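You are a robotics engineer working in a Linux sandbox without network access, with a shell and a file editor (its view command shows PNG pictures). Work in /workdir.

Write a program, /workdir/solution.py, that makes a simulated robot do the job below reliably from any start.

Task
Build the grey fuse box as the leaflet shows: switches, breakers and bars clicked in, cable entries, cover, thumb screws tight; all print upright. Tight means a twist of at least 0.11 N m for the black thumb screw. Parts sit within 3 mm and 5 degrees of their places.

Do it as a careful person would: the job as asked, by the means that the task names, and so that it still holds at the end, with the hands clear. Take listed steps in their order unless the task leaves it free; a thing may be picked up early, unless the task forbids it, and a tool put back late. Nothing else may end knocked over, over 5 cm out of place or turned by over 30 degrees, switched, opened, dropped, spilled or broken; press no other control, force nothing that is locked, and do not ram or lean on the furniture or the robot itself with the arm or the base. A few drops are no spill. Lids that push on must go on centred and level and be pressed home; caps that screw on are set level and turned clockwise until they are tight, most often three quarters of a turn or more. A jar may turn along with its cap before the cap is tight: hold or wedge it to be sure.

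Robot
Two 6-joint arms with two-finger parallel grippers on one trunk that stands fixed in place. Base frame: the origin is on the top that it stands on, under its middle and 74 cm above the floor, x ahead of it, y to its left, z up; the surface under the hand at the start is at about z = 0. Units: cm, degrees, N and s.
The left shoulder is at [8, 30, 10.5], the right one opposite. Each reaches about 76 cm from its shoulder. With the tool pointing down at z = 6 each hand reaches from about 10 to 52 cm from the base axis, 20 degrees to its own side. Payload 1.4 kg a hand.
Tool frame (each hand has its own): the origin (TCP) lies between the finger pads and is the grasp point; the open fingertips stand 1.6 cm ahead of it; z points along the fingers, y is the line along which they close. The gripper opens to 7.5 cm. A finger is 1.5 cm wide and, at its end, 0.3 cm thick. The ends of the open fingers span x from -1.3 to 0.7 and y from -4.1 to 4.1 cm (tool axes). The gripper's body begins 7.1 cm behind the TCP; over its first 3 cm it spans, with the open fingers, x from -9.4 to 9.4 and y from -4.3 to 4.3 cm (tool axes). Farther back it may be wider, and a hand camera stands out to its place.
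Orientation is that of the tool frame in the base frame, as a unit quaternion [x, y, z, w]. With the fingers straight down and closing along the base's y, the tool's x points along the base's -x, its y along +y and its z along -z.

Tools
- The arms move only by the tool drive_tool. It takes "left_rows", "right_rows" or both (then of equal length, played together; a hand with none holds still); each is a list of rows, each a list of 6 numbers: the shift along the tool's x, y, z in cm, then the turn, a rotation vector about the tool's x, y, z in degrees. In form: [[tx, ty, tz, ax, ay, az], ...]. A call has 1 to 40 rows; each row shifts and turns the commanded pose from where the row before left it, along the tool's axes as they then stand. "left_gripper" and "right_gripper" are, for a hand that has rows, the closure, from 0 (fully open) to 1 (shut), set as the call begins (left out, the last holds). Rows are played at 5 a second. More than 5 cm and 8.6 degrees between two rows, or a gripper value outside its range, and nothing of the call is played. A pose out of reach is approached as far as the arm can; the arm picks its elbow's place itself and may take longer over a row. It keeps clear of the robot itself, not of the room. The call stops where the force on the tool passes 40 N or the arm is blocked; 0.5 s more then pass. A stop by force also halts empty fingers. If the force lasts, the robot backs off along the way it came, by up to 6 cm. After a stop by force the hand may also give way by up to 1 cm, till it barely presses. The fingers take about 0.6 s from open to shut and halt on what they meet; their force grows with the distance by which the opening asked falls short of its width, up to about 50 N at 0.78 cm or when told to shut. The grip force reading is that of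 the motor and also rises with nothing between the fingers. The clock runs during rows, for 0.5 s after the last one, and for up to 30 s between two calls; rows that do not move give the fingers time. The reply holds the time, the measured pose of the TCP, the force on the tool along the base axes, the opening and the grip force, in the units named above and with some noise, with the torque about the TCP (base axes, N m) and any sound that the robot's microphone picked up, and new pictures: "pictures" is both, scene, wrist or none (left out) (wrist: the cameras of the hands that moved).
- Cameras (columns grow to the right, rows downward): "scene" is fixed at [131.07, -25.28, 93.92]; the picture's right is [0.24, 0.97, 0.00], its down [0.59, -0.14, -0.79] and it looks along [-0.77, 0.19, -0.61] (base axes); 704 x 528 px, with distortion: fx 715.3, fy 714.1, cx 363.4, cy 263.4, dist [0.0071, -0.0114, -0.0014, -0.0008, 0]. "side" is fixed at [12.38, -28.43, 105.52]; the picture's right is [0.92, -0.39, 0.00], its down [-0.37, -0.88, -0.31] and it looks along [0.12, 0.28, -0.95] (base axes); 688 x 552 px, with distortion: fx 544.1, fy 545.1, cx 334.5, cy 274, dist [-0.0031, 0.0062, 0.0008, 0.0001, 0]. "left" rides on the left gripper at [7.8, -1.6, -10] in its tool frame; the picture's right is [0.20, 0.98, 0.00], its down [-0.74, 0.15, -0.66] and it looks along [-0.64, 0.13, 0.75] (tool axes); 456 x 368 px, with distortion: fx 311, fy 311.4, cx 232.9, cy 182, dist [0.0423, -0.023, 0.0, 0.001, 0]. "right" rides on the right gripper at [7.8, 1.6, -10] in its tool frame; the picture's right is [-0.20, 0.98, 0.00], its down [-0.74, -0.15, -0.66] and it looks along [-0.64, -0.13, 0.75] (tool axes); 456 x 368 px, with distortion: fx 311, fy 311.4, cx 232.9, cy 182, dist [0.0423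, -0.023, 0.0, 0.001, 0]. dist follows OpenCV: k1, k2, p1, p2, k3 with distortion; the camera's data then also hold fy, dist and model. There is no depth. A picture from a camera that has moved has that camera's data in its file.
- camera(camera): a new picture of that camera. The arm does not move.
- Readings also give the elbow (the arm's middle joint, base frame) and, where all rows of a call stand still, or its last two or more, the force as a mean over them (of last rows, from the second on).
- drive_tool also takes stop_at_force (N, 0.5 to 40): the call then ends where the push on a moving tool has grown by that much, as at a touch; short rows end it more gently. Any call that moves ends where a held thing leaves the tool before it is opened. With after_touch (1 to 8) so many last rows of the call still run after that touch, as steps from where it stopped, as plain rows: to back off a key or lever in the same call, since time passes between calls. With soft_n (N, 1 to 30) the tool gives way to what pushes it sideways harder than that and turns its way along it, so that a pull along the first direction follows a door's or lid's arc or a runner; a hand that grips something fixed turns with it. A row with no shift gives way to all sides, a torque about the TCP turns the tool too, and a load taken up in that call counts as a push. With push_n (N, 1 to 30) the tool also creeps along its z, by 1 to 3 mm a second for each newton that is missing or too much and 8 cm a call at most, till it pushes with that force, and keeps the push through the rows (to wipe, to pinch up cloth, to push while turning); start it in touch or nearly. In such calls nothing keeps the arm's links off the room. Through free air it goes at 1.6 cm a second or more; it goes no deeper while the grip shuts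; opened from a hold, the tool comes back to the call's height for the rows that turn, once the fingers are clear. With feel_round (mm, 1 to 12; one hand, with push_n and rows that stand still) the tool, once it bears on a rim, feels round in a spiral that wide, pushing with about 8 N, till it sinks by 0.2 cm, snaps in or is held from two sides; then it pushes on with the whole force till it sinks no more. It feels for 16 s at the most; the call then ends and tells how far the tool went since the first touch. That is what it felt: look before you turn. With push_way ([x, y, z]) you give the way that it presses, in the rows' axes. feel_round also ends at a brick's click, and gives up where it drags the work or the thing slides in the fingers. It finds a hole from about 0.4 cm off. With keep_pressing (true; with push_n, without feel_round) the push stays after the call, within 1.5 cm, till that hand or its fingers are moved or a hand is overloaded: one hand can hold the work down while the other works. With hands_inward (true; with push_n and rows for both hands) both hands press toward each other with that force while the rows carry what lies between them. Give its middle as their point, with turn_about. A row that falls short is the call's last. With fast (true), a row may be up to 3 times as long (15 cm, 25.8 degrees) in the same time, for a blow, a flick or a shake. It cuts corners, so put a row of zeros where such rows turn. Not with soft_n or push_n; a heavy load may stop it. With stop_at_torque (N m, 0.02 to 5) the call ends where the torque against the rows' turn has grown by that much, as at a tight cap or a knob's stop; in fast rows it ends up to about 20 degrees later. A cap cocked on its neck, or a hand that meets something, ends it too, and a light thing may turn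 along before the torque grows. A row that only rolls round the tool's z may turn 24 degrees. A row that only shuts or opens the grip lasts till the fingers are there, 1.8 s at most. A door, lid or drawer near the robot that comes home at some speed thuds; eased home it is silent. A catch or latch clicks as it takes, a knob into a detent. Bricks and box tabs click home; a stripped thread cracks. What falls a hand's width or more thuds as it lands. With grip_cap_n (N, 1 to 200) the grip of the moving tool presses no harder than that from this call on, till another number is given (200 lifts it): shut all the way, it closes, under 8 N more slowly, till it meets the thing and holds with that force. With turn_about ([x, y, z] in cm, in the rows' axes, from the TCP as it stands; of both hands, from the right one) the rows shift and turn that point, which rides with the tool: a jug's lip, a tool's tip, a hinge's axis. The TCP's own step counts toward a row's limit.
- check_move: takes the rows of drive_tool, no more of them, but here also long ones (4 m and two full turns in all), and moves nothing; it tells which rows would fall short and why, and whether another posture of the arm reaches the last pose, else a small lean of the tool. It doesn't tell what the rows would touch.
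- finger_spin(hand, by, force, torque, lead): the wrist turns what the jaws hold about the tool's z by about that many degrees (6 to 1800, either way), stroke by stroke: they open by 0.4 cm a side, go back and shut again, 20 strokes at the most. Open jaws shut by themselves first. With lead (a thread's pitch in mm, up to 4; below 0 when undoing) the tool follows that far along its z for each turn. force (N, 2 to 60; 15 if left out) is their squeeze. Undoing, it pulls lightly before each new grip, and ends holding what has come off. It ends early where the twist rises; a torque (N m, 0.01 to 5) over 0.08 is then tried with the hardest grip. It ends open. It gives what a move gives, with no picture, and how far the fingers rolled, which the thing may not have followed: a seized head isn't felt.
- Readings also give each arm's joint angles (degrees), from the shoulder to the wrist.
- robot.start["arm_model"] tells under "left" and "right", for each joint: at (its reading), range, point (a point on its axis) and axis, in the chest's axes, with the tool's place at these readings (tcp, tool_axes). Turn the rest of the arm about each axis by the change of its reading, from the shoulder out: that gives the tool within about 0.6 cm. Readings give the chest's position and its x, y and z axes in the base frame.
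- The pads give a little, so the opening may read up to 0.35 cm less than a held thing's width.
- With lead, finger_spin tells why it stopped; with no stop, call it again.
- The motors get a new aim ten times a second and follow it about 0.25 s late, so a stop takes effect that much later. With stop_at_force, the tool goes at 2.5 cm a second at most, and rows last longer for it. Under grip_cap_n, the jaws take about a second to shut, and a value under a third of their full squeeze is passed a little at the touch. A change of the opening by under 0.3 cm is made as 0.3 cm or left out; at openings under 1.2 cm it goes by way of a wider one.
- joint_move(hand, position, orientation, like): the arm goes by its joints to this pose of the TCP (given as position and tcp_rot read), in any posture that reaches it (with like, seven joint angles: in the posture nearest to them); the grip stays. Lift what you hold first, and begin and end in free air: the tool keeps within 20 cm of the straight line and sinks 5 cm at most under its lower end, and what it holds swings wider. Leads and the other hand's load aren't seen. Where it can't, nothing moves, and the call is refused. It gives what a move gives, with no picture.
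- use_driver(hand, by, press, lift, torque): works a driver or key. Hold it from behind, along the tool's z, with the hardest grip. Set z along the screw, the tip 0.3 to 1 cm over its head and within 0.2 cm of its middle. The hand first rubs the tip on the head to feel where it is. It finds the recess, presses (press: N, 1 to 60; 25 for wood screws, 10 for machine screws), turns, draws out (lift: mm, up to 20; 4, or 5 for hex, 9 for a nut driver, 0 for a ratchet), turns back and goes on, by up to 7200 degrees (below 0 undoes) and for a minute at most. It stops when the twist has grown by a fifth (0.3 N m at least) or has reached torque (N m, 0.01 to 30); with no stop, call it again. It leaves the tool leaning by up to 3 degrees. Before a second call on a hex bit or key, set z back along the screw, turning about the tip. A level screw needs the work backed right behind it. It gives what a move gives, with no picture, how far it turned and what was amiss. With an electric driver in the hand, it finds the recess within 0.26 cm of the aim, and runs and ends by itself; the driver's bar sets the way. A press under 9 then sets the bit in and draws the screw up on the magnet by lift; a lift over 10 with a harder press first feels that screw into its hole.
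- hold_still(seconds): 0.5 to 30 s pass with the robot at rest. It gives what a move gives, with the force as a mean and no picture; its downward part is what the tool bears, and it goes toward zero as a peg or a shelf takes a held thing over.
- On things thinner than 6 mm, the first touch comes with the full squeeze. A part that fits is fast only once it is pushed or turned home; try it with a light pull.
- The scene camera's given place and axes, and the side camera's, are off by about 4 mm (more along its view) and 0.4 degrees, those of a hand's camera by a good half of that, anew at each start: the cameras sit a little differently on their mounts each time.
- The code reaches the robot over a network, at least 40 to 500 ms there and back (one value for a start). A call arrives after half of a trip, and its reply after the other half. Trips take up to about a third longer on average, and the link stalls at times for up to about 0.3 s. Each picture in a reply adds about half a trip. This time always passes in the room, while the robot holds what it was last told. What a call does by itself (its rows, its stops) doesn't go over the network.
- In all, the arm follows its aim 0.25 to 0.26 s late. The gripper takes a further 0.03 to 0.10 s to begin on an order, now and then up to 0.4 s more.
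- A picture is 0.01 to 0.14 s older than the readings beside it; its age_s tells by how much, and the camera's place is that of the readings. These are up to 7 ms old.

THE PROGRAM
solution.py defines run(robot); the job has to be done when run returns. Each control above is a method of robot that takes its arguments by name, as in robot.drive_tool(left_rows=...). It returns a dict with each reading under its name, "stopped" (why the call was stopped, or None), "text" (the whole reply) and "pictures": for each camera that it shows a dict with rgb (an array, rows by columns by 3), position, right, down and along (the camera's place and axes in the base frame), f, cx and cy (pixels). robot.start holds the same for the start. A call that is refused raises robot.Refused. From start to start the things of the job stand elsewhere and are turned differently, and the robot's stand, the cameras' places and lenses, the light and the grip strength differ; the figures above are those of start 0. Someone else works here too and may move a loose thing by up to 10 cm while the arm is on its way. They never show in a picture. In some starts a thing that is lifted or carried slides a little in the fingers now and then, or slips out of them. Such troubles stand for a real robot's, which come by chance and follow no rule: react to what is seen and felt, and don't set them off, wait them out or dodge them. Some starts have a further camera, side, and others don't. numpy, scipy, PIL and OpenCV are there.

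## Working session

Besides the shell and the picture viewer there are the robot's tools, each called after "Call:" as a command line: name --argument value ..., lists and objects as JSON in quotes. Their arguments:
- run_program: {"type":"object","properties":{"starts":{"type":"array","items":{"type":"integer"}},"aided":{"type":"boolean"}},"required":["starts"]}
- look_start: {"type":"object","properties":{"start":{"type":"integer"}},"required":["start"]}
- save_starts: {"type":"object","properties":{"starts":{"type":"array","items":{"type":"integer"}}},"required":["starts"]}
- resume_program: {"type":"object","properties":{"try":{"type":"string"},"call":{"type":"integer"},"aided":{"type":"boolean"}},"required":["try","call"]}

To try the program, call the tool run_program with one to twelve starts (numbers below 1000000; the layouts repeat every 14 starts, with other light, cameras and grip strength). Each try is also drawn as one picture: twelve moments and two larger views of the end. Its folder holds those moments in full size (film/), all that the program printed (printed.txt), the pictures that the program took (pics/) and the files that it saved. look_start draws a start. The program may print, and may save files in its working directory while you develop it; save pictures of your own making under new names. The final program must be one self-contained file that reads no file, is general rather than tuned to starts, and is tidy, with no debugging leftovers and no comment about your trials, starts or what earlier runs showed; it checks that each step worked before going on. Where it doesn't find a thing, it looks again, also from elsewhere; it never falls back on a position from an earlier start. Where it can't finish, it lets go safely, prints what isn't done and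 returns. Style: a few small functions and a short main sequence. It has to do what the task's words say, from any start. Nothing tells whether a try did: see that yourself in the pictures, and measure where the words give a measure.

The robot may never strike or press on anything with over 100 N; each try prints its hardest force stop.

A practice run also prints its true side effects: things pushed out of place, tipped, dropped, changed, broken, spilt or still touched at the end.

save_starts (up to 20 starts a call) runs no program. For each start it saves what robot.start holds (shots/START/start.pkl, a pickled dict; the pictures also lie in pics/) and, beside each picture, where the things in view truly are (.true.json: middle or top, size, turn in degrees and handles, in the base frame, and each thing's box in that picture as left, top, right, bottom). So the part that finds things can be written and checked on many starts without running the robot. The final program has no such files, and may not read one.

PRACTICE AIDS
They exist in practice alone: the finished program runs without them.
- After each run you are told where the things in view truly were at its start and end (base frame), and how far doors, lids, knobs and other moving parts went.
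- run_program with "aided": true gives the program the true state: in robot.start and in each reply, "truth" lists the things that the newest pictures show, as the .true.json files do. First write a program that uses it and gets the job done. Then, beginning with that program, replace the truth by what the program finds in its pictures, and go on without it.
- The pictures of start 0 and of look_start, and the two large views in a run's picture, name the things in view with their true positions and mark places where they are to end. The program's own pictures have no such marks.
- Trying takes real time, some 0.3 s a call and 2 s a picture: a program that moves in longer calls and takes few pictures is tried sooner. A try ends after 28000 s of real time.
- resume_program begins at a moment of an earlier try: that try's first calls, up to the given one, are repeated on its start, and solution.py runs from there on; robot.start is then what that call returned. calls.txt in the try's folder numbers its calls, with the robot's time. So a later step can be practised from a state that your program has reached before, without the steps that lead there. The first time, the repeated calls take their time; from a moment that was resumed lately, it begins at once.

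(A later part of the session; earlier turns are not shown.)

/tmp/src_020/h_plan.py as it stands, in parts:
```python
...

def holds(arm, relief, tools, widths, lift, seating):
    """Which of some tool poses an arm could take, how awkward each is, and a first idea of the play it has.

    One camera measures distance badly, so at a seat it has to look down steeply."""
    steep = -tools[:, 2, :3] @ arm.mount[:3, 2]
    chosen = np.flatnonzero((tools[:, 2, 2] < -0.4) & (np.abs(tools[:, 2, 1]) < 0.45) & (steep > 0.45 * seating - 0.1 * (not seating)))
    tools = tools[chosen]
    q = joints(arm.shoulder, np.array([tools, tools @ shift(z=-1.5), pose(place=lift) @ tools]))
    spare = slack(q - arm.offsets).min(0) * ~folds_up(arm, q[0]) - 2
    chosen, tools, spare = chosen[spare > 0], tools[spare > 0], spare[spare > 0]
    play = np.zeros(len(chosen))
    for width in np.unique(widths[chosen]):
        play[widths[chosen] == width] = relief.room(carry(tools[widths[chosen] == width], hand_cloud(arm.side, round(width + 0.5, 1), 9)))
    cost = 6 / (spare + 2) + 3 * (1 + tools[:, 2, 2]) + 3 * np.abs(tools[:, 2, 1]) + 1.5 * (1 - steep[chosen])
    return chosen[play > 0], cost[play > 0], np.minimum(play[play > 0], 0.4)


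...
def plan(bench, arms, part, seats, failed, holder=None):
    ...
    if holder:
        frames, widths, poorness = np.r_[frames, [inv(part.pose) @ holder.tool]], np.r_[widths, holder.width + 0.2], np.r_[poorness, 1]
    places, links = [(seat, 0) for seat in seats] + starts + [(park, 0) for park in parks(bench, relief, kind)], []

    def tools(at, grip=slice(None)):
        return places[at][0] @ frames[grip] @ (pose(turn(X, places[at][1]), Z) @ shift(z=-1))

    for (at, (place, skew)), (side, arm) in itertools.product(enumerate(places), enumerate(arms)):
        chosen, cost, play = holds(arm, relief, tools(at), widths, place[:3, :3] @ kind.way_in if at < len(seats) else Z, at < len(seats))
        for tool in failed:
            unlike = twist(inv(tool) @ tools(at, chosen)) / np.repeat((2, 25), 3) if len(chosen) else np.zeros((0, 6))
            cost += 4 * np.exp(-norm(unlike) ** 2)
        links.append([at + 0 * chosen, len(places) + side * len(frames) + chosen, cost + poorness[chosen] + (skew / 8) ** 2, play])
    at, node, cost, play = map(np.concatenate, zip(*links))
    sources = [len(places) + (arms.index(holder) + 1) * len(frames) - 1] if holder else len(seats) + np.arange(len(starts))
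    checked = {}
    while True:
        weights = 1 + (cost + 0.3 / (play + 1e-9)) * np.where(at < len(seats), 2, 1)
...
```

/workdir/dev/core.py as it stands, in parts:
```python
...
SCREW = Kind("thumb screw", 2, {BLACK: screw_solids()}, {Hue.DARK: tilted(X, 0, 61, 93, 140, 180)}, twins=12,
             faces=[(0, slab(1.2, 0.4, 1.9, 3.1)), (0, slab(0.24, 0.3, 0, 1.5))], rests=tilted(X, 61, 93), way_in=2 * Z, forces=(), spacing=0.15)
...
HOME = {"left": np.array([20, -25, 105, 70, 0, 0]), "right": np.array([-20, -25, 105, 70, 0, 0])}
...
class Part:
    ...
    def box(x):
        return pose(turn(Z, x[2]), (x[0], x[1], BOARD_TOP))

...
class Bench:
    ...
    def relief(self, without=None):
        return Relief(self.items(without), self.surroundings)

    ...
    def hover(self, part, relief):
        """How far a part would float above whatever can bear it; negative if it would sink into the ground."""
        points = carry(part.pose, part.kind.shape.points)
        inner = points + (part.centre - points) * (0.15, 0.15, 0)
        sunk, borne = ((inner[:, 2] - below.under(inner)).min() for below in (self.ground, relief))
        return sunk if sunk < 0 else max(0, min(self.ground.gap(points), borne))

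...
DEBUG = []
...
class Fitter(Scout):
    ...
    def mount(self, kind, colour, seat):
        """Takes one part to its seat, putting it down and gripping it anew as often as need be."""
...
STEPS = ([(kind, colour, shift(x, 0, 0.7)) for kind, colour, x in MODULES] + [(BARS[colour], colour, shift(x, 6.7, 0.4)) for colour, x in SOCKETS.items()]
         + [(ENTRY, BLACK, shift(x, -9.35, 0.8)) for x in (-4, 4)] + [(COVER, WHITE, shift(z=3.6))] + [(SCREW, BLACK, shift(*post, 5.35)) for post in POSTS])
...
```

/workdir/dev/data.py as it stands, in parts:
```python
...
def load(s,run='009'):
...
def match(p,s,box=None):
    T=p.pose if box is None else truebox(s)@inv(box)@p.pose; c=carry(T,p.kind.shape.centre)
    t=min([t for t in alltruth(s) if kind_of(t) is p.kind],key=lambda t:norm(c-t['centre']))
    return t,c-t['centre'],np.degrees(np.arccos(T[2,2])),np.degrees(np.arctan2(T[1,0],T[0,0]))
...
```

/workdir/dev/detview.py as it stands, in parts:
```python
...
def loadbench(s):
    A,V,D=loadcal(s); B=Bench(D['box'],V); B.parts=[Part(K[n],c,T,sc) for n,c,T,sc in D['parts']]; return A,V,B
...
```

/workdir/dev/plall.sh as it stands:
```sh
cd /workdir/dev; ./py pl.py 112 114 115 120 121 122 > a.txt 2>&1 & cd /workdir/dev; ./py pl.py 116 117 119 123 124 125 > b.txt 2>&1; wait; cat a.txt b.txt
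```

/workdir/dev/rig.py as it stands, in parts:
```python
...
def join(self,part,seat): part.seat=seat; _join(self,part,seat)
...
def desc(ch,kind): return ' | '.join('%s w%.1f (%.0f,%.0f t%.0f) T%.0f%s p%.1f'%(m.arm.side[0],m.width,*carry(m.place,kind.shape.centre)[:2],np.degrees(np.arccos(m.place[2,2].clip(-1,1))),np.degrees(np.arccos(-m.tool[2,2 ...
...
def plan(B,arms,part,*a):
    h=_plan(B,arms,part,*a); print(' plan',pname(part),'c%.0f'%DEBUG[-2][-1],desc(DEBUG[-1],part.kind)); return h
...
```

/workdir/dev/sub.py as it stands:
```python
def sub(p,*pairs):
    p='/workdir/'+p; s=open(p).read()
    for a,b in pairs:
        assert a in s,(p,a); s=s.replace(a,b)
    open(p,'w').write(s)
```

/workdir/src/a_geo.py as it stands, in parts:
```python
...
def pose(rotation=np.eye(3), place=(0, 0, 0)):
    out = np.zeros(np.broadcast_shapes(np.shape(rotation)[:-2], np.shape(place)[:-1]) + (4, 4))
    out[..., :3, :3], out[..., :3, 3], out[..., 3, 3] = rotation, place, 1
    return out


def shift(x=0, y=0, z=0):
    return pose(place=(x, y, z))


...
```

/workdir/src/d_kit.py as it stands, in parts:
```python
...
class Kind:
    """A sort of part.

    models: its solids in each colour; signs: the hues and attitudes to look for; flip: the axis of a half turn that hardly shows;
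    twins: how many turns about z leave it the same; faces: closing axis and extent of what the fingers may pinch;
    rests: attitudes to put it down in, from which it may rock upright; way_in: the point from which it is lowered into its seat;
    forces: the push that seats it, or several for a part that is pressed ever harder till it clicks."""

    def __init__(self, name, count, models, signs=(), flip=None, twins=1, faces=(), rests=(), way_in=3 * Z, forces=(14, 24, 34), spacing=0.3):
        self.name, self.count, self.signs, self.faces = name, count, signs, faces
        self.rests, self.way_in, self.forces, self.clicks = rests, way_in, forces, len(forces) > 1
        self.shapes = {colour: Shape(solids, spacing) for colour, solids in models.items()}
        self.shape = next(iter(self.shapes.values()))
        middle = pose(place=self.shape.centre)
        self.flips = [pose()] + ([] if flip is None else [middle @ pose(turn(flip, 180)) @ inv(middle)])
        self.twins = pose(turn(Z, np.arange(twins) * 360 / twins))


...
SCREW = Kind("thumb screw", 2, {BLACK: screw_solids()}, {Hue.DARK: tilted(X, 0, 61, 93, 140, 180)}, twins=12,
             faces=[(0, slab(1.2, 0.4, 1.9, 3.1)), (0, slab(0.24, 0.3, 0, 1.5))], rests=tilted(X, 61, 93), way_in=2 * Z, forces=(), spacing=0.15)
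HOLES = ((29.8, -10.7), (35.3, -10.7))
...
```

```bash
cd /workdir; sed -n '495,597p' runs/022_start344/log.txt | sed -E 's/ +/ /g; s/\[ /[/g; s/stopped in row ([0-9]+).*/STOP \1/; s/(left|right)_gripper/g/; s/black thumb //' | cut -c1-170
```

```text
 X feel 6 4 sank 1.88 the right tool went since the first touch: [0.17, 0.13, -0.88] STOP 3
 v507 fit screw 0.70 at [29.66 10.33 8.32] moved [-0.02 -0.01 -0. ] [0.2 -0.2 -0. ] TRUE black thu [29.1, 9.7, 8.1] y105 t0
 X felt est [0.06 0.51 -0.26] true [0.1 0.2 0. ] t 0 toolz 9.93 F [-0.4 -0.6 0.2]
 #508 840s r2 [0.14 -0.01 0.27] {'stop_at_force': 2} at [28.64 10.35 10.3 ] F [-0.9 0.1 -0.6] w 2.34 STOP 2
 v509 fit screw 0.71 at [29.66 10.33 8.32] moved [-0.01 -0. 0. ] [0.1 -0.1 -0. ] TRUE black thu [29.1, 9.7, 8.1] y105 t0
 X eased est [0.06 0.51 -0.26] true [0.1 0.2 0. ] t 0 toolz 9.93 F [-0.9 0.1 -0.6]
 #510 843s r3 [0. 0. 0.] {'g': 0.3733333333333333} at [28.62 10.36 10.31] F [0.4 0.3 0.3] w 4.73 
 #511 844s r4 [-0.11 -0.03 -4.51] at [27.75 8.55 13.83] F [-0.1 -0.4 -1. ] w 4.73 
 v512 fit box 0.71 at [36.4 0.36 5.61] moved [0.12 -0.08 0.02] [-0.2 0.1 0.1] TRUE grey fuse [36.1, 0.2, 4.2] y-90 t0
 v512 fit screw 0.82 at [29.57 10.02 8.46] moved [0.18 0.07 -0.12] [-0.3 0.2 0. ] TRUE black thu [29.1, 9.7, 8.1] y105 t0
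 sits? [-0.02 0.16 -0.12 -0.08 -0. -0.05]
 strokes of 26 left
 #513 850s r17 [14.8 -46.46 -19.19] at [27.56 -37.71 22.47] F [2.1 1.3 3.3] w 4.73 
 #514 853s l10 [18.09 -17.22 8.71] {'g': 0.4933333333333334} at [29.31 9.61 13.94] F [-1. 1.1 -0.1] w 3.8 
 v515 fit box 0.72 at [36.16 0.16 5.18] moved [-0.24 -0.2 -0.43] [-0.2 -0.1 -0.2] TRUE grey fuse [36.1, 0.2, 4.2] y-90 t0
 #516 855s l1 [0.05 0.1 0.58] at [29.38 9.47 13.36] F [4.8 -2.4 2.8] w 3.8 
 #517 856s l1 [0.02 0.16 0.58] at [29.16 9.52 12.76] F [3. -1.2 1.3] w 3.8 
 #518 857s l1 [0.05 0.12 0.57] at [29.08 9.43 12.17] F [2.2 -1.3 1.6] w 3.8 
 #519 858s l1 [0.03 0.14 0.56] at [29.08 9.36 11.63] F [3.4 -3.3 2.7] w 3.8 
 #520 859s l1 [-0.08 0.14 0.66] at [29. 9.29 11.07] F [-0.1 -0.9 1.2] w 3.8 
 #521 860s l1 [-0.14 0.13 0.71] at [29. 9.34 10.46] F [-3.3 2.7 -1.9] w 3.8 
 #522 862s l1 [-0.07 0.07 0.42] at [28.92 9.31 9.99] F [0.3 -0.5 0.7] w 3.8 
 #523 863s l1 [-0.13 -0.01 0.38] at [28.89 9.38 9.59] F [0.9 0.1 1.5] w 3.8 
 #524 865s l3 [0. 0. 0.] {'grip_cap_n': 10, 'g': 1.0} at [29. 9.43 9.44] F [0. -0.6 1. ] w 2.45 
 #525 875s l26 [-0.32 -0.12 0.04] {'stop_at_torque': 0.12} at [29.27 9.42 9.43] F [3.3 -1.5 1.9] w 2.39 
 stroke 0 200.0 [0.06, -0.08, 0.11] None
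 #526 877s l3 [0. 0. 0.] {'g': 0.4933333333333334} at [29.24 9.35 9.43] F [1.5 -0.5 1.3] w 3.78 
 #527 883s l27 [0.25 -0. -0.17] at [28.85 9.28 9.58] F [2.8 -2.1 1.5] w 3.78 
 #528 884s l1 [-0.13 -0.12 -0.02] at [28.92 9.35 9.53] F [3.5 -3.2 2.1] w 3.78 
 #529 886s l3 [0. 0. 0.] {'grip_cap_n': 10, 'g': 1.0} at [28.98 9.31 9.62] F [1. -0.8 0.8] w 2.49 
 #530 896s l26 [-0.45 -0.1 0.21] {'stop_at_torque': 0.12} at [29.31 9.51 9.58] F [3.4 -2.4 2.9] w 2.39 
 stroke 1 400.0 [0.05, 0.04, 0.06] None
 #531 898s l3 [0. 0. 0.] {'g': 0.4933333333333334} at [29.26 9.5 9.55] F [1.4 -0.1 0.6] w 3.8 
 #532 904s l27 [0.11 0.05 -0.05] at [28.77 9.24 9.47] F [3.5 -1.7 2.8] w 3.8 
 v533 fit box 0.43 at [36.23 0.2 5.15] moved [0.07 0.04 -0.03] [-0. 0. 0.1] TRUE grey fuse [36.1, 0.2, 4.2] y-90 t0
 #534 906s l1 [-0.21 -0.25 -0.08] at [28.86 9.37 9.46] F [-2.9 2.3 -2. ] w 3.8 
 #535 908s l1 [-0.07 -0.18 -0.08] at [29.05 9.44 9.55] F [-1.4 0.9 -1.6] w 3.8 
 #536 910s l3 [0. 0. 0.] {'grip_cap_n': 10, 'g': 1.0} at [29.01 9.51 9.55] F [0.9 -0.1 1.4] w 2.43 
 #537 920s l26 [-0.29 -0.16 0.19] {'stop_at_torque': 0.12} at [29.3 9.38 9.58] F [2.5 -2.3 2.9] w 2.39 
 stroke 2 600.0 [0.04, 0.06, 0.1] None
 #538 922s l3 [0. 0. 0.] {'g': 0.4933333333333334} at [29.3 9.4 9.57] F [-0.5 0.5 0.6] w 3.78 
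 #539 928s l27 [0.23 -0.01 0.01] at [29.12 9.33 9.45] F [1.9 -1.3 2. ] w 3.78 
 #540 929s l1 [-0.07 0.08 -0.12] at [29.14 9.39 9.46] F [4.3 -3.7 2.6] w 3.78 
 #541 930s l1 [-0.01 0.09 -0.11] at [28.9 9.42 9.43] F [-1.2 -0.2 -0.1] w 3.78 
 #542 932s l1 [-0.01 -0.15 -0.11] at [29. 9.43 9.64] F [-0.5 0.8 -1.5] w 3.78 
 #543 934s l3 [0. 0. 0.] {'grip_cap_n': 10, 'g': 1.0} at [28.99 9.38 9.68] F [-0.3 0.2 0. ] w 2.43 
 #544 943s l26 [-0.43 -0.15 0.31] {'stop_at_torque': 0.12} at [29.33 9.52 9.6 ] F [1.9 -2.2 2.2] w 2.39 
 stroke 3 800.0 [0.0, -0.06, 0.1] None
 #545 945s l3 [0. 0. 0.] {'g': 0.4933333333333334} at [29.37 9.43 9.6 ] F [1.1 -1. 2. ] w 3.78 
 #546 951s l27 [0.17 -0.05 0.04] at [28.97 9.35 9.47] F [4.1 -2.5 1.5] w 3.78 
 v547 fit box 0.41 at [36.29 0.24 5.2 ] moved [0.06 0.04 0.04] [-0.1 0.1 -0. ] TRUE grey fuse [36.1, 0.2, 4.2] y-90 t0
 #548 953s l1 [-0.12 -0.14 -0.12] at [28.93 9.45 9.49] F [-1.9 2.3 -1.7] w 3.78 
 #549 954s l1 [-0.03 -0.19 -0.09] at [29.11 9.41 9.59] F [-1.9 1.9 -0.9] w 3.78 
 #550 957s l3 [0. 0. 0.] {'grip_cap_n': 10, 'g': 1.0} at [29.01 9.47 9.57] F [-0.9 1.4 -0.8] w 2.41 
 #551 966s l26 [-0.38 -0.21 0.16] {'stop_at_torque': 0.12} at [29.29 9.37 9.57] F [2.4 -1.9 2.3] w 2.38 
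 stroke 4 1000.0 [0.0, -0.01, 0.06] None
 #552 968s l3 [0. 0. 0.] {'g': 0.4933333333333334} at [29.29 9.34 9.45] F [0.5 -1.5 0.9] w 3.78 
 #553 974s l27 [0.36 0.01 -0.14] at [29.31 9.46 9.54] F [2.7 -1.1 2. ] w 3.78 
 #554 976s l1 [0.03 0.19 -0.06] at [29.14 9.54 9.58] F [-0.9 0.7 0.7] w 3.78 
 #555 978s l3 [0. 0. 0.] {'grip_cap_n': 10, 'g': 1.0} at [28.98 9.44 9.58] F [2.2 -0.1 0.1] w 2.39 
 #556 988s l26 [-0.41 -0.24 0.17] {'stop_at_torque': 0.12} at [29.3 9.38 9.57] F [2.9 -1.7 2.5] w 2.38 
 stroke 5 1200.0 [-0.07, -0.12, 0.09] None
 #557 990s l3 [0. 0. 0.] {'g': 0.4933333333333334} at [29.26 9.41 9.45] F [1. -1.3 1.2] w 3.78 
 #558 996s l27 [0.31 0.07 -0.14] at [29.19 9.42 9.62] F [3. -0.9 1.8] w 3.78 
 v559 fit box 0.59 at [36.16 0.12 5.2 ] moved [-0.12 -0.12 -0. ] [0. 0. -0.] TRUE grey fuse [36.1, 0.2, 4.2] y-90 t0
 #560 998s l1 [0.1 0.19 -0.01] at [28.93 9.23 9.64] F [3.4 -3. 1.9] w 3.78 
 #561 999s l1 [-0.13 -0.03 0.01] at [28.97 9.34 9.63] F [-1.6 1.1 -0.6] w 3.78 
 #562 1002s l3 [0. 0. 0.] {'grip_cap_n': 10, 'g': 1.0} at [28.97 9.38 9.62] F [-0.8 -0.3 0.6] w 2.47 
 #563 1011s l26 [-0.34 -0.13 0.21] {'stop_at_torque': 0.12} at [29.32 9.5 9.55] F [1.6 -1.9 2. ] w 2.39 
 stroke 6 1400.0 [0.0, -0.11, 0.06] None
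 #564 1013s l3 [0. 0. 0.] {'g': 0.4933333333333334} at [29.26 9.43 9.54] F [-0.6 1.3 0.3] w 3.8 
 #565 1019s l27 [0.13 0.03 -0.08] at [28.86 9.14 9.54] F [2.6 -2.4 2. ] w 3.8 
 #566 1020s l1 [-0.21 -0.1 -0.1 ] at [28.92 9.32 9.62] F [4.1 -3.2 2.4] w 3.8 
 #567 1022s l3 [0. 0. 0.] {'grip_cap_n': 10, 'g': 1.0} at [28.95 9.37 9.58] F [-1. 0.2 0.5] w 2.49 
 #568 1025s l26 [-0.35 -0.15 0.17] {'stop_at_torque': 0.12} at [29. 9.3 9.6] F [2. -2. 1.7] w 2.39 STOP 5
 stroke 7 1416.0 [-0.03, -0.19, -0.1] STOP 5
 #569 1026s l3 [0. 0. 0.] {'g': 0.4933333333333334} at [29.01 9.32 9.59] F [0.9 -0.7 0.3] w 3.78 
 #570 1028s l4 [-0.02 0.04 -0.03] at [29.04 9.46 9.57] F [3.5 -2.8 1.9] w 3.78 
 #571 1029s l1 [0.12 0.04 -0.05] at [28.86 9.3 9.57] F [0.1 0.4 -1.1] w 3.78 
 #572 1030s l1 [-0.06 -0.12 -0.04] at [28.96 9.36 9.6 ] F [-1.5 0.4 -1.2] w 3.78 
 v573 fit box 0.46 at [36.32 0.2 5.2 ] moved [0.16 0.09 -0. ] [-0.1 0. -0. ] TRUE grey fuse [36.1, 0.2, 4.2] y-90 t0
 #574 1033s l3 [0. 0. 0.] {'grip_cap_n': 200, 'g': 1.0} at [28.96 9.33 9.64] F [0.3 -0.5 -0.4] w 2.41 
 #575 1035s l20 [-0.16 -0.03 0.16] {'stop_at_torque': 0.25} at [29.01 9.22 9.58] F [4.1 -2.7 2.2] w 2.36 STOP 4
 STALL stop 0.25 went 6.4 tq [0.23, 0.28, -0.06] STOP 4
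 #576 1037s l3 [0. 0. 0.] {'g': 0.4933333333333334} at [29.05 9.21 9.58] F [2. -1.8 0.9] w 3.74 
 #577 1038s l3 [-0.12 0.1 -0.05] at [28.92 9.31 9.57] F [4.5 -3.3 1.6] w 3.74 
 #578 1039s l1 [-0.04 -0.06 -0.05] at [28.96 9.35 9.63] F [1.9 -0.6 -0.2] w 3.74 
 v579 fit box 0.47 at [36.33 0.21 5.21] moved [0.01 0. 0.02] [-0.1 0. 0. ] TRUE grey fuse [36.1, 0.2, 4.2] y-91 t0
 #580 1042s l3 [0. 0. 0.] {'grip_cap_n': 200, 'g': 1.0} at [28.97 9.33 9.62] F [-0.1 -0.3 -0.6] w 2.39 
 #581 1045s l20 [-0.15 -0.02 0.14] {'stop_at_torque': 0.25} at [29.06 9.25 9.56] F [1.6 -1.6 0.6] w 2.36 STOP 4
 STALL stop 0.25 went 6.9 tq [0.04, 0.25, -0.03] STOP 4
 #582 1046s l3 [0. 0. 0.] {'g': 0.4933333333333334} at [29.02 9.3 9.52] F [1.8 -0.4 0.1] w 3.76 
 #583 1048s l3 [-0.03 0.04 -0.11] at [29.07 9.37 9.64] F [3.8 -3.5 1.7] w 3.76 
 #584 1049s l1 [0.03 0.09 0.01] at [28.87 9.33 9.57] F [4.2 -2.2 2.4] w 3.76 
 #585 1050s l1 [-0.03 -0.12 -0.04] at [28.93 9.4 9.58] F [-0.7 1.1 -1.5] w 3.76 
 v586 fit box 0.46 at [36.35 0.11 5.25] moved [0.02 -0.1 0.04] [-0. 0.1 0. ] TRUE grey fuse [36.2, 0.2, 4.2] y-91 t0
 #587 1053s l3 [0. 0. 0.] {'grip_cap_n': 200, 'g': 1.0} at [28.99 9.31 9.65] F [-1. 1.3 0. ] w 2.41 
 #588 1055s l20 [-0.17 0. 0.16] {'stop_at_torque': 0.35} at [29.14 9.3 9.59] F [6.1 -3.8 2.8] w 2.36 STOP 5
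 STALL stop 0.35 went 7.3 tq [0.36, 0.38, -0.09] STOP 5
 #589 1057s l3 [0. 0. 0.] {'grip_cap_n': 200, 'g': 0.4933333333333334} at [29.16 9.35 9.57] F [1.2 0. 0.3] w 3.86 
 #590 1058s l3 [0. 0. 0.] {'g': 0.4933333333333334} at [29.16 9.35 9.57] F [-0.6 -0.7 -0.2] w 3.86 
 #591 1060s l4 [0.07 -0.05 -4.5 ] at [29.1 9.42 13.8 ] F [3.2 -1.5 1. ] w 3.86 
DONE thumb screw 1060s
```

```bash
cd /workdir; ls runs/022_start344 | grep -vE '^(v|fits|ck)[0-9]' ; cat runs/022_start344/printed.txt | tail -20; grep -n "TRUE black thu" runs/022_start344/log.txt | sed -E 's/ +/ /g' | awk -F'TRUE' '{print $2}' | uniq | tail -12; dev/py - <<E
from rig import *
import glob
for f in sorted(glob.glob('/workdir/runs/022_start344/v*.pkl')):
    n=int(f[-8:-4])
    if 505<n<700:
        D=pickle.load(open(f,'rb')); print(n,[(t['name'][:14],t['centre'],t['yaw'],t['tilt']) for t in D['truth'] if 'screw' in t['name'] and t['centre'][2]>5 or 'cover' in t['name']])
E
```

```text
around.npz
calls.txt
film
film.png
log.txt
pics
printed.txt
solution.py
 black thu [43.4, -9.5, 9.5] y-110 t2
 black thu [43.6, -9.6, 9.9] y-110 t4
 black thu [43.6, -9.7, 9.7] y-110 t4
 black thu [43.7, -9.7, 8.7] y-110 t4
 black thu [43.4, -9.5, 8.2] y-110 t2
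 black thu [43.4, -9.6, 8.3] y-110 t2
 black thu [43.4, -9.6, 9.7] y-110 t2
 black thu [43.5, -9.6, 10.0] y-111 t3
 black thu [43.5, -9.5, 9.9] y-111 t3
 black thu [43.5, -9.5, 8.2] y-110 t0
 black thu [43.5, -9.6, 8.2] y-108 t3
 black thu [43.5, -9.6, 8.1] y-109 t0
507 [('white fuse box', [36.0, 0.1, 6.9], -91.0, 0), ('black thumb sc', [29.1, 9.7, 8.1], 105.0, 0)]
509 [('white fuse box', [36.0, 0.1, 6.9], -91.0, 0), ('black thumb sc', [29.1, 9.7, 8.1], 105.0, 0)]
512 [('white fuse box', [36.0, 0.1, 6.9], -91.0, 0), ('black thumb sc', [29.1, 9.7, 8.1], 105.0, 0)]
515 [('white fuse box', [36.0, 0.1, 6.9], -91.0, 0), ('black thumb sc', [29.1, 9.7, 8.1], 105.0, 0)]
533 [('white fuse box', [36.0, 0.1, 6.9], -91.0, 0), ('black thumb sc', [29.1, 9.7, 8.0], 71.0, 0)]
547 [('white fuse box', [36.0, 0.2, 6.9], -90.0, 0), ('black thumb sc', [29.2, 9.7, 7.9], 36.0, 0)]
559 [('white fuse box', [36.0, 0.2, 6.9], -90.0, 0), ('black thumb sc', [29.2, 9.7, 7.8], 0.0, 0)]
573 [('white fuse box', [36.0, 0.2, 6.9], -90.0, 0), ('black thumb sc', [29.2, 9.7, 7.7], 146.0, 0)]
579 [('white fuse box', [36.1, 0.2, 6.9], -91.0, 0), ('black thumb sc', [29.2, 9.7, 7.7], 140.0, 0)]
586 [('white fuse box', [36.1, 0.2, 6.9], -91.0, 0), ('black thumb sc', [29.3, 9.7, 7.7], 133.0, 0)]
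595 [('white fuse box', [36.1, 0.2, 6.9], -91.0, 0), ('black thumb sc', [29.3, 9.7, 7.7], 123.0, 0)]
600 [('white fuse box', [36.1, 0.2, 6.9], -91.0, 0), ('black thumb sc', [29.3, 9.7, 7.7], 123.0, 0)]
603 [('white fuse box', [36.1, 0.2, 6.9], -91.0, 0), ('black thumb sc', [29.3, 9.7, 7.7], 123.0, 0)]
626 [('white fuse box', [36.1, 0.2, 6.9], -91.0, 0), ('black thumb sc', [29.3, 9.7, 7.7], 123.0, 0)]
631 [('white fuse box', [36.1, 0.2, 6.9], -91.0, 0), ('black thumb sc', [29.3, 9.7, 7.7], 123.0, 0)]
637 [('white fuse box', [36.1, 0.2, 6.9], -91.0, 0), ('black thumb sc', [29.3, 9.7, 7.7], 123.0, 0)]
642 [('white fuse box', [36.1, 0.2, 6.9], -91.0, 0), ('black thumb sc', [29.3, 9.7, 7.7], 123.0, 0)]
654 [('white fuse box', [36.1, 0.2, 6.9], -91.0, 0), ('black thumb sc', [29.3, 9.7, 7.7], 123.0, 0)]
657 [('white fuse box', [36.1, 0.2, 6.9], -91.0, 0), ('black thumb sc', [29.3, 9.7, 7.7], 123.0, 0)]
660 [('white fuse box', [36.1, 0.2, 6.9], -91.0, 0), ('black thumb sc', [29.3, 9.7, 7.7], 123.0, 0)]
664 [('white fuse box', [36.1, 0.2, 6.9], -91.0, 0), ('black thumb sc', [29.3, 9.7, 7.7], 123.0, 0)]
669 [('white fuse box', [36.1, 0.2, 6.9], -91.0, 0), ('black thumb sc', [29.3, 9.7, 7.7], 123.0, 0)]
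676 [('white fuse box', [36.1, 0.2, 6.9], -91.0, 0), ('black thumb sc', [34.9, -27.5, 5.3], 147.0, 93), ('black thumb sc', [29.3, 9.7, 7.7], 123.0, 0)]
679 [('white fuse box', [36.1, 0.2, 6.9], -91.0, 0), ('black thumb sc', [43.6, -9.8, 12.7], 27.0, 2), ('black thumb sc', [29.3, 9.7, 7.7], 123.0, 0)]
684 [('white fuse box', [36.1, 0.2, 6.9], -91.0, 0), ('black thumb sc', [42.9, -9.3, 10.4], 28.0, 4), ('black thumb sc', [29.3, 9.7, 7.7], 123.0, 0)]
686 [('white fuse box', [36.1, 0.2, 6.9], -91.0, 0), ('black thumb sc', [43.0, -9.4, 10.0], 27.0, 5), ('black thumb sc', [29.3, 9.7, 7.7], 123.0, 0)]
689 [('white fuse box', [36.1, 0.2, 6.9], -91.0, 0), ('black thumb sc', [43.1, -9.5, 9.7], 27.0, 5), ('black thumb sc', [29.3, 9.7, 7.7], 123.0, 0)]
691 [('white fuse box', [36.1, 0.1, 6.9], -91.0, 0), ('black thumb sc', [43.1, -9.4, 8.1], 26.0, 0), ('black thumb sc', [29.3, 9.7, 7.7], 123.0, 0)]
693 [('white fuse box', [36.1, 0.1, 6.9], -91.0, 0), ('black thumb sc', [43.1, -9.6, 8.1], 28.0, 0), ('black thumb sc', [29.4, 9.7, 7.7], 123.0, 0)]
695 [('white fuse box', [36.1, 0.1, 6.9], -91.0, 0), ('black thumb sc', [43.1, -9.6, 8.1], 28.0, 0), ('black thumb sc', [29.4, 9.7, 7.7], 123.0, 0)]
699 [('white fuse box', [36.2, 0.0, 6.9], -91.0, 0), ('black thumb sc', [43.1, -9.6, 8.3], 28.0, 1), ('black thumb sc', [29.4, 9.6, 7.7], 123.0, 0)]
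```

```bash
cd /workdir; dev/py - <<'E'
from rig import *
import glob
for d in sorted(glob.glob('/workdir/runs/02[12]_*')):
    L=open(d+'/log.txt').read().split('\n'); out=[]; last=None
    for i,l in enumerate(L):
        m=re.match(r'\s+#(\d+)',l)
        if m: last=int(m[1])
        if re.match(r'\s+stroke \d+.*stopped',l): out.append('\n   snug@%s'%l.split()[2])
        if 'STALL' in l:
            fs=[f for f in sorted(glob.glob(d+'/v*.pkl')) if int(f[-8:-4])>last][:1]; f0=[f for f in sorted(glob.glob(d+'/v*.pkl')) if int(f[-8:-4])<last][-1:]
            s=''
            for f in f0+fs:
                T=pickle.load(open(f,'rb'))['truth']; s+=' '+'/'.join('%.1f:%d'%(t['centre'][2],t['yaw']) for t in T if 'screw' in t['name'] and t['centre'][2]>7 or 'grey fuse' in t['name'])
            out.append('\n      '+' '.join(l.split()[1:5])+s)
    if out: print(d[-12:],''.join(out[:14]))
E
```

```text
021_start329 
   snug@2208.0
      start [ 0. -0.08 7.5:-171/4.2:-90 7.5:-173/4.2:-90
      stop 0.1 went 1.5 7.5:-171/4.2:-90 7.5:-173/4.2:-90
      stop 0.15 went 2.2 7.5:-173/4.2:-90 7.5:-175/4.2:-90
      stop 0.2 went 3.5 7.5:-175/4.2:-90 7.5:-178/4.2:-90
      stop 0.25 went 3.0 7.5:-178/4.2:-90 7.5:179/4.2:-90
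      stop 0.3 went 4.9 7.5:179/4.2:-90 7.5:174/4.2:-90
      stop 0.4 went 5.9 7.5:174/4.2:-90 7.5:168/4.2:-90
      stop 0.5 went 3.4 7.5:168/4.2:-90 7.5:165/4.2:-91
      stop 0.7 went 23.7 7.5:165/4.2:-91 7.5:143/4.2:-98
   snug@2184.0
      start [ 0.04 -0.02 7.5:144/7.5:151/4.2:-97 7.5:144/7.5:149/4.2:-97
      stop 0.1 went 2.3 7.5:144/7.5:151/4.2:-97 7.5:144/7.5:149/4.2:-97
      stop 0.15 went 2.2 7.5:144/7.5:149/4.2:-97 7.5:144/7.5:146/4.2:-97
022_start343 
   snug@2176.0
      stop 0.25 went 11.4 7.5:-175/4.2:-81 7.5:174/4.2:-81
      stop 0.25 went 2.0 7.5:174/4.2:-81 7.5:172/4.2:-81
      stop 0.35 went 7.4 7.5:172/4.2:-81 7.5:166/4.2:-81
   snug@2456.0
      stop 0.25 went 16.2 7.5:172/7.5:-162/4.2:-79 7.5:172/7.5:-177/4.2:-79
      stop 0.25 went 2.4 7.5:172/7.5:-177/4.2:-79 7.5:171/7.5:180/4.2:-79
      stop 0.35 went 5.7 7.5:171/7.5:180/4.2:-79
022_start344 
   snug@1416.0
      stop 0.25 went 6.4 7.7:146/4.2:-90 7.7:140/4.2:-91
      stop 0.25 went 6.9 7.7:140/4.2:-91 7.7:133/4.2:-91
      stop 0.35 went 7.3 7.7:133/4.2:-91 7.7:123/4.2:-91
   snug@2320.0
      stop 0.25 went 13.0 7.5:102/7.7:123/4.2:-91 7.5:89/7.7:123/4.2:-91
      stop 0.25 went 2.3 7.5:89/7.7:123/4.2:-91 7.5:86/7.7:123/4.2:-90
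      stop 0.35 went 6.3 7.5:86/7.7:123/4.2:-90
022_start345 
   snug@2176.0
      stop 0.25 went 13.5 7.5:66/4.2:-95 7.5:53/4.2:-95
      stop 0.25 went 2.4 7.5:53/4.2:-95 7.5:51/4.2:-95
      stop 0.35 went 4.1 7.5:51/4.2:-95 7.5:46/4.2:-95
   snug@16.0
      stop 0.25 went 17.6 7.5:47/8.1:-49/4.2:-95 7.5:47/8.1:-67/4.2:-95
      stop 0.25 went 38.2 7.5:47/8.1:-67/4.2:-95 7.5:46/8.1:-107/4.2:-96
      stop 0.35 went 37.8 7.5:46/8.1:-107/4.2:-96
022_start346 
   snug@2192.0
      stop 0.25 went 14.0 7.5:-94/4.2:-91 7.5:-108/4.2:-91
      stop 0.25 went 2.2 7.5:-108/4.2:-91 7.5:-111/4.2:-91
      stop 0.35 went 4.9 7.5:-111/4.2:-91 7.5:-116/4.2:-91
   snug@2176.0
      stop 0.25 went 13.0 7.5:-115/7.5:-115/4.2:-91 7.5:-128/7.5:-115/4.2:-91
      stop 0.25 went 3.5 7.5:-128/7.5:-115/4.2:-91 7.5:-132/7.5:-115/4.2:-91
      stop 0.35 went 5.1 7.5:-132/7.5:-115/4.2:-91
022_start348 
   snug@2176.0
      stop 0.25 went 8.8 7.5:29/4.2:-90 7.5:20/4.2:-90
      stop 0.25 went 3.7 7.5:20/4.2:-90 7.5:17/4.2:-90
      stop 0.35 went 5.1 7.5:17/4.2:-90 7.5:11/4.2:-90
   snug@2216.0
      stop 0.25 went 10.9 7.5:17/7.5:-59/4.2:-85 7.5:17/7.5:-70/4.2:-85
      stop 0.25 went 2.3 7.5:17/7.5:-70/4.2:-85 7.5:17/7.5:-73/4.2:-85
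      stop 0.35 went 6.3 7.5:17/7.5:-73/4.2:-85
```

```bash
cd /workdir; cat dev/pl.py; cat dev/sub.py; cat dev/build.sh; cat dev/py; cat dev/srch.py; cat dev/why.py
```

```text
from rig import *
from detview import loadbench
for s in map(int,sys.argv[1:]):
    A,V,B=loadbench(s); o=[]
    for a in A: a.reading=HOME[a.side]
    for p in B.parts: p.pose=shift(z=-B.hover(p,B.relief(p)))@p.pose
    for kind,col,seat in STEPS:
        P=[p for p in B.parts if p.kind is kind and p.colour==col]
        if not P: continue
        p=P[0]
        if kind.name[-5:] in os.environ.get('K',kind.name):
            t=time.time()
            try:
                core.plan(B,A,p,B.box.pose@seat@kind.twins,[]); ch=DEBUG[-1]
                if os.environ.get('V'): print(s,kind.name[-5:],'c%.0f'%DEBUG[-2][-1],desc(ch,kind))
                o.append('%s t%.0f n%d c%.0f p%.1f %.0fs'%(kind.name[-5:],np.degrees(np.arccos(p.pose[2,2])),len(ch)//2,DEBUG[-2][-1],min(h.play for h in ch),time.time()-t))
            except Trouble: o.append('%s NO WAY %s'%(kind.name,p.centre))
        B.join(p,seat)
    print(s,'L%d'%(s%14),'; '.join(o))
def sub(p,*pairs):
    p='/workdir/'+p; s=open(p).read()
    for a,b in pairs:
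        assert a in s,(p,a); s=s.replace(a,b)
    open(p,'w').write(s)
#!/bin/bash
cd /workdir/src; cat [a-z]_*.py > /workdir/dev/core.py
#!/bin/bash
export OMP_NUM_THREADS=1 OPENBLAS_NUM_THREADS=1 PYTHONPATH=/workdir/dev:$PYTHONPATH
exec python "$@"
"""srch.py run_start kindsuffix first last : redo the search on saved views, print tries near missing things"""
from rig import *
d='/workdir/runs/'+sys.argv[1].replace('_','_start'); a,b=map(int,sys.argv[3:5])
V=[loadview(d,n) for n in range(a,b+1) if os.path.exists(f'{d}/v{n:04d}.pkl')]; B=bench_of(V[-1]); Zs=np.load(d+'/around.npz'); B.surroundings=Zs['s']; B.ground=Relief([],Zs['g'])
print([k.name for k in LOOSE if B.missing(k)]); B.search(V)
for v,p,m in DEBUG: print(v.n,pname(p),'%.2f m%.2f'%(p.score,m),p.centre,'t%.0f'%np.degrees(np.arccos(p.pose[2,2])))
for p in B.parts:
    if p.kind.name.endswith(sys.argv[2]) or 1: print(pname(p),p.centre,'%.2f'%p.score,end='; ')
"""why.py run ck step: start links of a part"""
from plk import *
from detview import showrelief
ims=[]
for arg in sys.argv[1:]:
  run,n,step=arg.split(':'); F=setup(run,n); B=F.bench; kind,col,seat=STEPS[int(step)]
  for p in [p for p in B.parts if p.kind is kind and p.colour==col]:
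    rel=B.relief(p); fr,w,poor=grips(kind); bare=Relief([(STAND,pose())],B.ground.height); print(arg,p.centre)
    for name,r in (('all',rel),('noparts',Relief([],B.surroundings)),('bare',bare)):
      for a in F.arms:
        out=[]
        for place in p.pose@kind.twins:
          for skew in (-20,0,20):
            T=place@fr@(pose(turn(X,skew),Z)@shift(z=-1)); c,cost,play=holds(a,r,T,w,Z,0)
            out+=[(finger_room(a,r,(kind.shape,place),T[i],w[i])[0],w[i]) for i in c[np.argsort(cost)[:25]]]
        if out: print('  ',name,a.side,len(out),'ok',sum(o[0]>0 for o in out),np.round(max(out),2))
    im=showrelief(rel); c=Relief.cells(p.centre); cv2.circle(im,(610-c[1],480-c[0]),5,(255,255,255),1); ims.append(im)
mont(ims,'/workdir/v/m.png',2,1)
```

```bash
cd /workdir; cp -r src src_bak_$(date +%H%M); dev/py - <<'E'
from sub import sub
sub('src/d_kit.py',
('''    forces: the push that seats it, or several for a part that is pressed ever harder till it clicks."""

    def __init__(self, name, count, models, signs=(), flip=None, twins=1, faces=(), rests=(), way_in=3 * Z, forces=(14, 24, 34), spacing=0.3):
        self.name, self.count, self.signs, self.faces = name, count, signs, faces
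''','''    sight: the range of angles below the level at which the camera has to see it there;
    forces: the push that seats it, or several for a part that is pressed ever harder till it clicks."""

    def __init__(self, name, count, models, signs=(), flip=None, twins=1, faces=(), rests=(), way_in=3 * Z, sight=(27, 90), forces=(14, 24, 34), spacing=0.3):
        self.name, self.count, self.signs, self.faces, self.sight = name, count, signs, faces, sight
'''),
('way_in=2 * Z, forces=(), spacing=0.15)','way_in=2 * Z, sight=(16, 45), forces=(), spacing=0.15)'))
sub('src/h_plan.py',
('''def holds(arm, relief, tools, widths, lift, seating):
    """Which of some tool poses an arm could take, how awkward each is, and a first idea of the play it has.

    One camera measures distance badly, so at a seat it has to look down steeply."""
    steep = -tools[:, 2, :3] @ arm.mount[:3, 2]
    chosen = np.flatnonzero((tools[:, 2, 2] < -0.4) & (np.abs(tools[:, 2, 1]) < 0.45) & (steep > 0.45 * seating - 0.1 * (not seating)))
''','''def holds(arm, relief, tools, widths, lift=Z, sight=(-6, 90)):
    """Which of some tool poses an arm could take, how awkward each is, and a first idea of the play it has."""
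    steep, (least, most) = -tools[:, 2, :3] @ arm.mount[:3, 2], np.sin(np.radians(sight))
    chosen = np.flatnonzero((tools[:, 2, 2] < -0.4) & (np.abs(tools[:, 2, 1]) < 0.45) & (steep > least) & (steep <= most))
'''),
('''        chosen, cost, play = holds(arm, relief, tools(at), widths, place[:3, :3] @ kind.way_in if at < len(seats) else Z, at < len(seats))
''','''        chosen, cost, play = holds(arm, relief, tools(at), widths, *(place[:3, :3] @ kind.way_in, kind.sight) * (at < len(seats)))
'''))
E
bash dev/build.sh; cd dev; sed -i 's/        p=P\[0\]/        p=P[0]/' pl.py; time K=screw V=1 bash plall.sh | cut -c1-200
```

```text
Traceback (most recent call last):
  File "/workdir/dev/pl.py", line 4, in <module>
    A,V,B=loadbench(s); o=[]
          ~~~~~~~~~^^^
  File "/workdir/dev/detview.py", line 29, in loadbench
    A,V,D=loadcal(s); B=Bench(D['box'],V); B.parts=[Part(K[n],c,T,sc) for n,c,T,sc in D['parts']]; return A,V,B
                                                         ~^^^
KeyError: 'bar'
Traceback (most recent call last):
  File "/workdir/dev/pl.py", line 4, in <module>
    A,V,B=loadbench(s); o=[]
          ~~~~~~~~~^^^
  File "/workdir/dev/detview.py", line 29, in loadbench
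    A,V,D=loadcal(s); B=Bench(D['box'],V); B.parts=[Part(K[n],c,T,sc) for n,c,T,sc in D['parts']]; return A,V,B
                                                         ~^^^
KeyError: 'bar'
real	0m1.466s
user	0m2.121s
sys	0m0.436s
```

```bash
cd /workdir/dev; sed -i "s/B.parts=\[Part(K\[n\],c,T,sc)/B.parts=[Part(BARS[c] if n=='bar' else K[n],c,T,sc)/" detview.py; cat > pls.py <<'E'
from rig import *
from detview import loadbench
for s in map(int,sys.argv[1:]):
    A,V,B=loadbench(s); o=[]
    for a in A: a.reading=HOME[a.side]
    for p in B.parts: p.pose=shift(z=-B.hover(p,B.relief(p)))@p.pose
    for kind,col,seat in STEPS[:12]:
        P=[p for p in B.parts if p.kind is kind and p.colour==col]
        if P: B.join(P[0],seat)
    for i,p in enumerate([p for p in B.parts if p.kind is SCREW]):
      for kind,col,seat in STEPS[12+i:13+i]:
            t=time.time()
            try:
                core.plan(B,A,p,B.box.pose@seat@kind.twins,[]); ch=DEBUG[-1]
                print(s%14,'c%.0f'%DEBUG[-2][-1],desc(ch,kind),'%.0fs'%(time.time()-t))
            except Trouble: print(s%14,'NO WAY',p.centre,'t%.0f'%np.degrees(np.arccos(p.pose[2,2])))
E
time (./py pls.py 112 114 115 120 121 122 > a.txt 2>&1 & ./py pls.py 116 117 119 123 124 125 > b.txt 2>&1; wait); cat a.txt b.txt | cut -c1-220
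```

```text
0 c17 l w2.4 (7,2 t94) T34 p0.6 | l w2.4 (37,28 t61) T1 p1.0 | l w2.4 (37,28 t61) T41 p0.4 | l w2.4 (29,9 t0) T20 p0.4 4s
0 c28 r w0.5 (21,-20 t179) T39 p0.6 | r w0.5 (32,-30 t93) T47 p0.4 | r w2.4 (32,-30 t93) T23 p0.6 | r w2.4 (38,-28 t61) T9 p0.6 | r w2.4 (38,-28 t61) T41 p0.4 | r w2.4 (43,-9 t0) T20 p0.4 4s
2 c18 r w2.4 (20,-17 t94) T4 p0.2 | r w2.4 (34,-28 t61) T29 p0.6 | r w2.4 (34,-28 t61) T41 p0.4 | r w2.4 (29,10 t0) T20 p0.4 4s
2 c17 r w2.4 (18,-16 t92) T12 p0.4 | r w2.4 (35,-34 t61) T19 p0.6 | r w2.4 (35,-34 t61) T41 p0.4 | r w2.4 (43,-9 t0) T20 p0.4 3s
3 c18 r w2.4 (14,-0 t63) T13 p0.2 | r w2.4 (28,-23 t61) T11 p0.4 | r w2.4 (28,-23 t61) T41 p0.4 | r w2.4 (24,14 t0) T20 p0.4 4s
3 c28 r w0.5 (15,-20 t179) T41 p0.4 | r w0.5 (31,-29 t93) T47 p0.4 | r w2.4 (31,-29 t93) T23 p0.6 | r w2.4 (31,-29 t61) T9 p0.6 | r w2.4 (31,-29 t61) T41 p0.4 | r w2.4 (38,-4 t0) T20 p0.4 4s
8 c20 r w2.4 (21,-30 t99) T30 p0.2 | r w2.4 (33,-28 t61) T9 p1.0 | r w2.4 (33,-28 t61) T41 p0.4 | r w2.4 (29,9 t0) T20 p0.4 3s
8 c19 r w2.4 (21,-24 t94) T6 p0.2 | r w2.4 (26,-16 t61) T39 p0.4 | r w2.4 (26,-16 t61) T41 p0.4 | r w2.4 (43,-10 t0) T20 p0.4 3s
9 c18 r w2.4 (25,-16 t92) T12 p0.6 | r w2.4 (33,-23 t61) T19 p0.6 | r w2.4 (33,-23 t61) T41 p0.4 | r w2.4 (29,14 t0) T20 p0.4 3s
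9 c18 r w2.4 (20,-9 t94) T4 p0.2 | r w2.4 (39,-28 t61) T29 p0.6 | r w2.4 (39,-28 t61) T41 p0.4 | r w2.4 (43,-4 t0) T20 p0.4 3s
10 c11 r w2.4 (15,-21 t63) T33 p0.6 | r w2.4 (29,9 t0) T30 p0.6 3s
10 c19 r w2.4 (18,-4 t95) T6 p0.6 | r w2.4 (37,-33 t61) T39 p0.4 | r w2.4 (37,-33 t61) T41 p0.4 | r w2.4 (43,-10 t0) T20 p0.4 4s
4 c27 r w0.5 (21,-27 t178) T38 p0.4 | r w0.5 (26,24 t93) T47 p0.4 | l w2.4 (26,24 t93) T3 p0.6 | l w2.4 (26,31 t61) T29 p0.6 | l w2.4 (26,31 t61) T41 p0.4 | l w2.4 (29,10 t0) T20 p0.4 4s
4 c24 r w2.4 (15,-33 t94) T18 SK-10 p0.1 | r w2.4 (37,-31 t61) T39 p0.4 | r w2.4 (37,-31 t61) T31 p0.6 | r w2.4 (43,-9 t0) T30 p0.6 3s
5 c17 r w2.4 (25,-25 t93) T33 p0.4 | r w2.4 (37,-29 t61) T1 p1.0 | r w2.4 (37,-29 t61) T41 p0.4 | r w2.4 (29,10 t0) T20 p0.4 4s
5 c19 r w2.4 (20,-3 t94) T14 p0.2 | r w2.4 (35,-28 t61) T19 p0.6 | r w2.4 (35,-28 t61) T41 p0.4 | r w2.4 (43,-9 t0) T20 p0.4 3s
7 c20 r w2.4 (25,-25 t94) T5 p0.2 | r w2.4 (30,21 t61) T29 p0.4 | l w2.4 (30,21 t61) T31 p0.6 | l w2.4 (29,9 t0) T30 p0.6 4s
7 c19 r w2.4 (22,-20 t103) T23 p0.2 | r w2.4 (33,-33 t61) T19 p0.6 | r w2.4 (33,-33 t61) T41 p0.4 | r w2.4 (43,-10 t0) T20 p0.4 3s
11 c20 r w2.4 (21,-15 t97) T8 p0.1 | r w2.4 (38,-28 t61) T29 p1.0 | r w2.4 (38,-28 t61) T41 p0.4 | r w2.4 (29,10 t0) T20 p0.4 3s
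11 c20 r w2.4 (25,-17 t92) T8 p0.2 | r w2.4 (31,-34 t61) T39 p0.6 | r w2.4 (31,-34 t61) T41 p0.4 | r w2.4 (43,-9 t0) T20 p0.4 3s
12 c19 r w2.4 (20,-19 t93) T4 p0.2 | r w2.4 (35,-34 t61) T29 p0.6 | r w2.4 (35,-34 t61) T41 p0.4 | r w2.4 (29,10 t0) T20 p0.4 4s
12 c17 r w2.4 (25,-17 t94) T14 p0.6 | r w2.4 (26,-15 t61) T19 p0.6 | r w2.4 (26,-15 t61) T41 p0.4 | r w2.4 (43,-9 t0) T20 p0.4 3s
13 c17 l w2.4 (6,12 t93) T13 p0.6 | l w2.4 (24,39 t61) T19 p0.6 | l w2.4 (24,39 t61) T41 p0.4 | l w2.4 (24,14 t0) T20 p0.4 4s
13 c17 r w2.4 (15,-7 t94) T14 p0.4 | r w2.4 (35,-23 t61) T19 p0.6 | r w2.4 (35,-23 t61) T41 p0.4 | r w2.4 (38,-4 t0) T20 p0.4 4s
real	0m52.365s
user	1m41.563s
sys	0m1.446s
```

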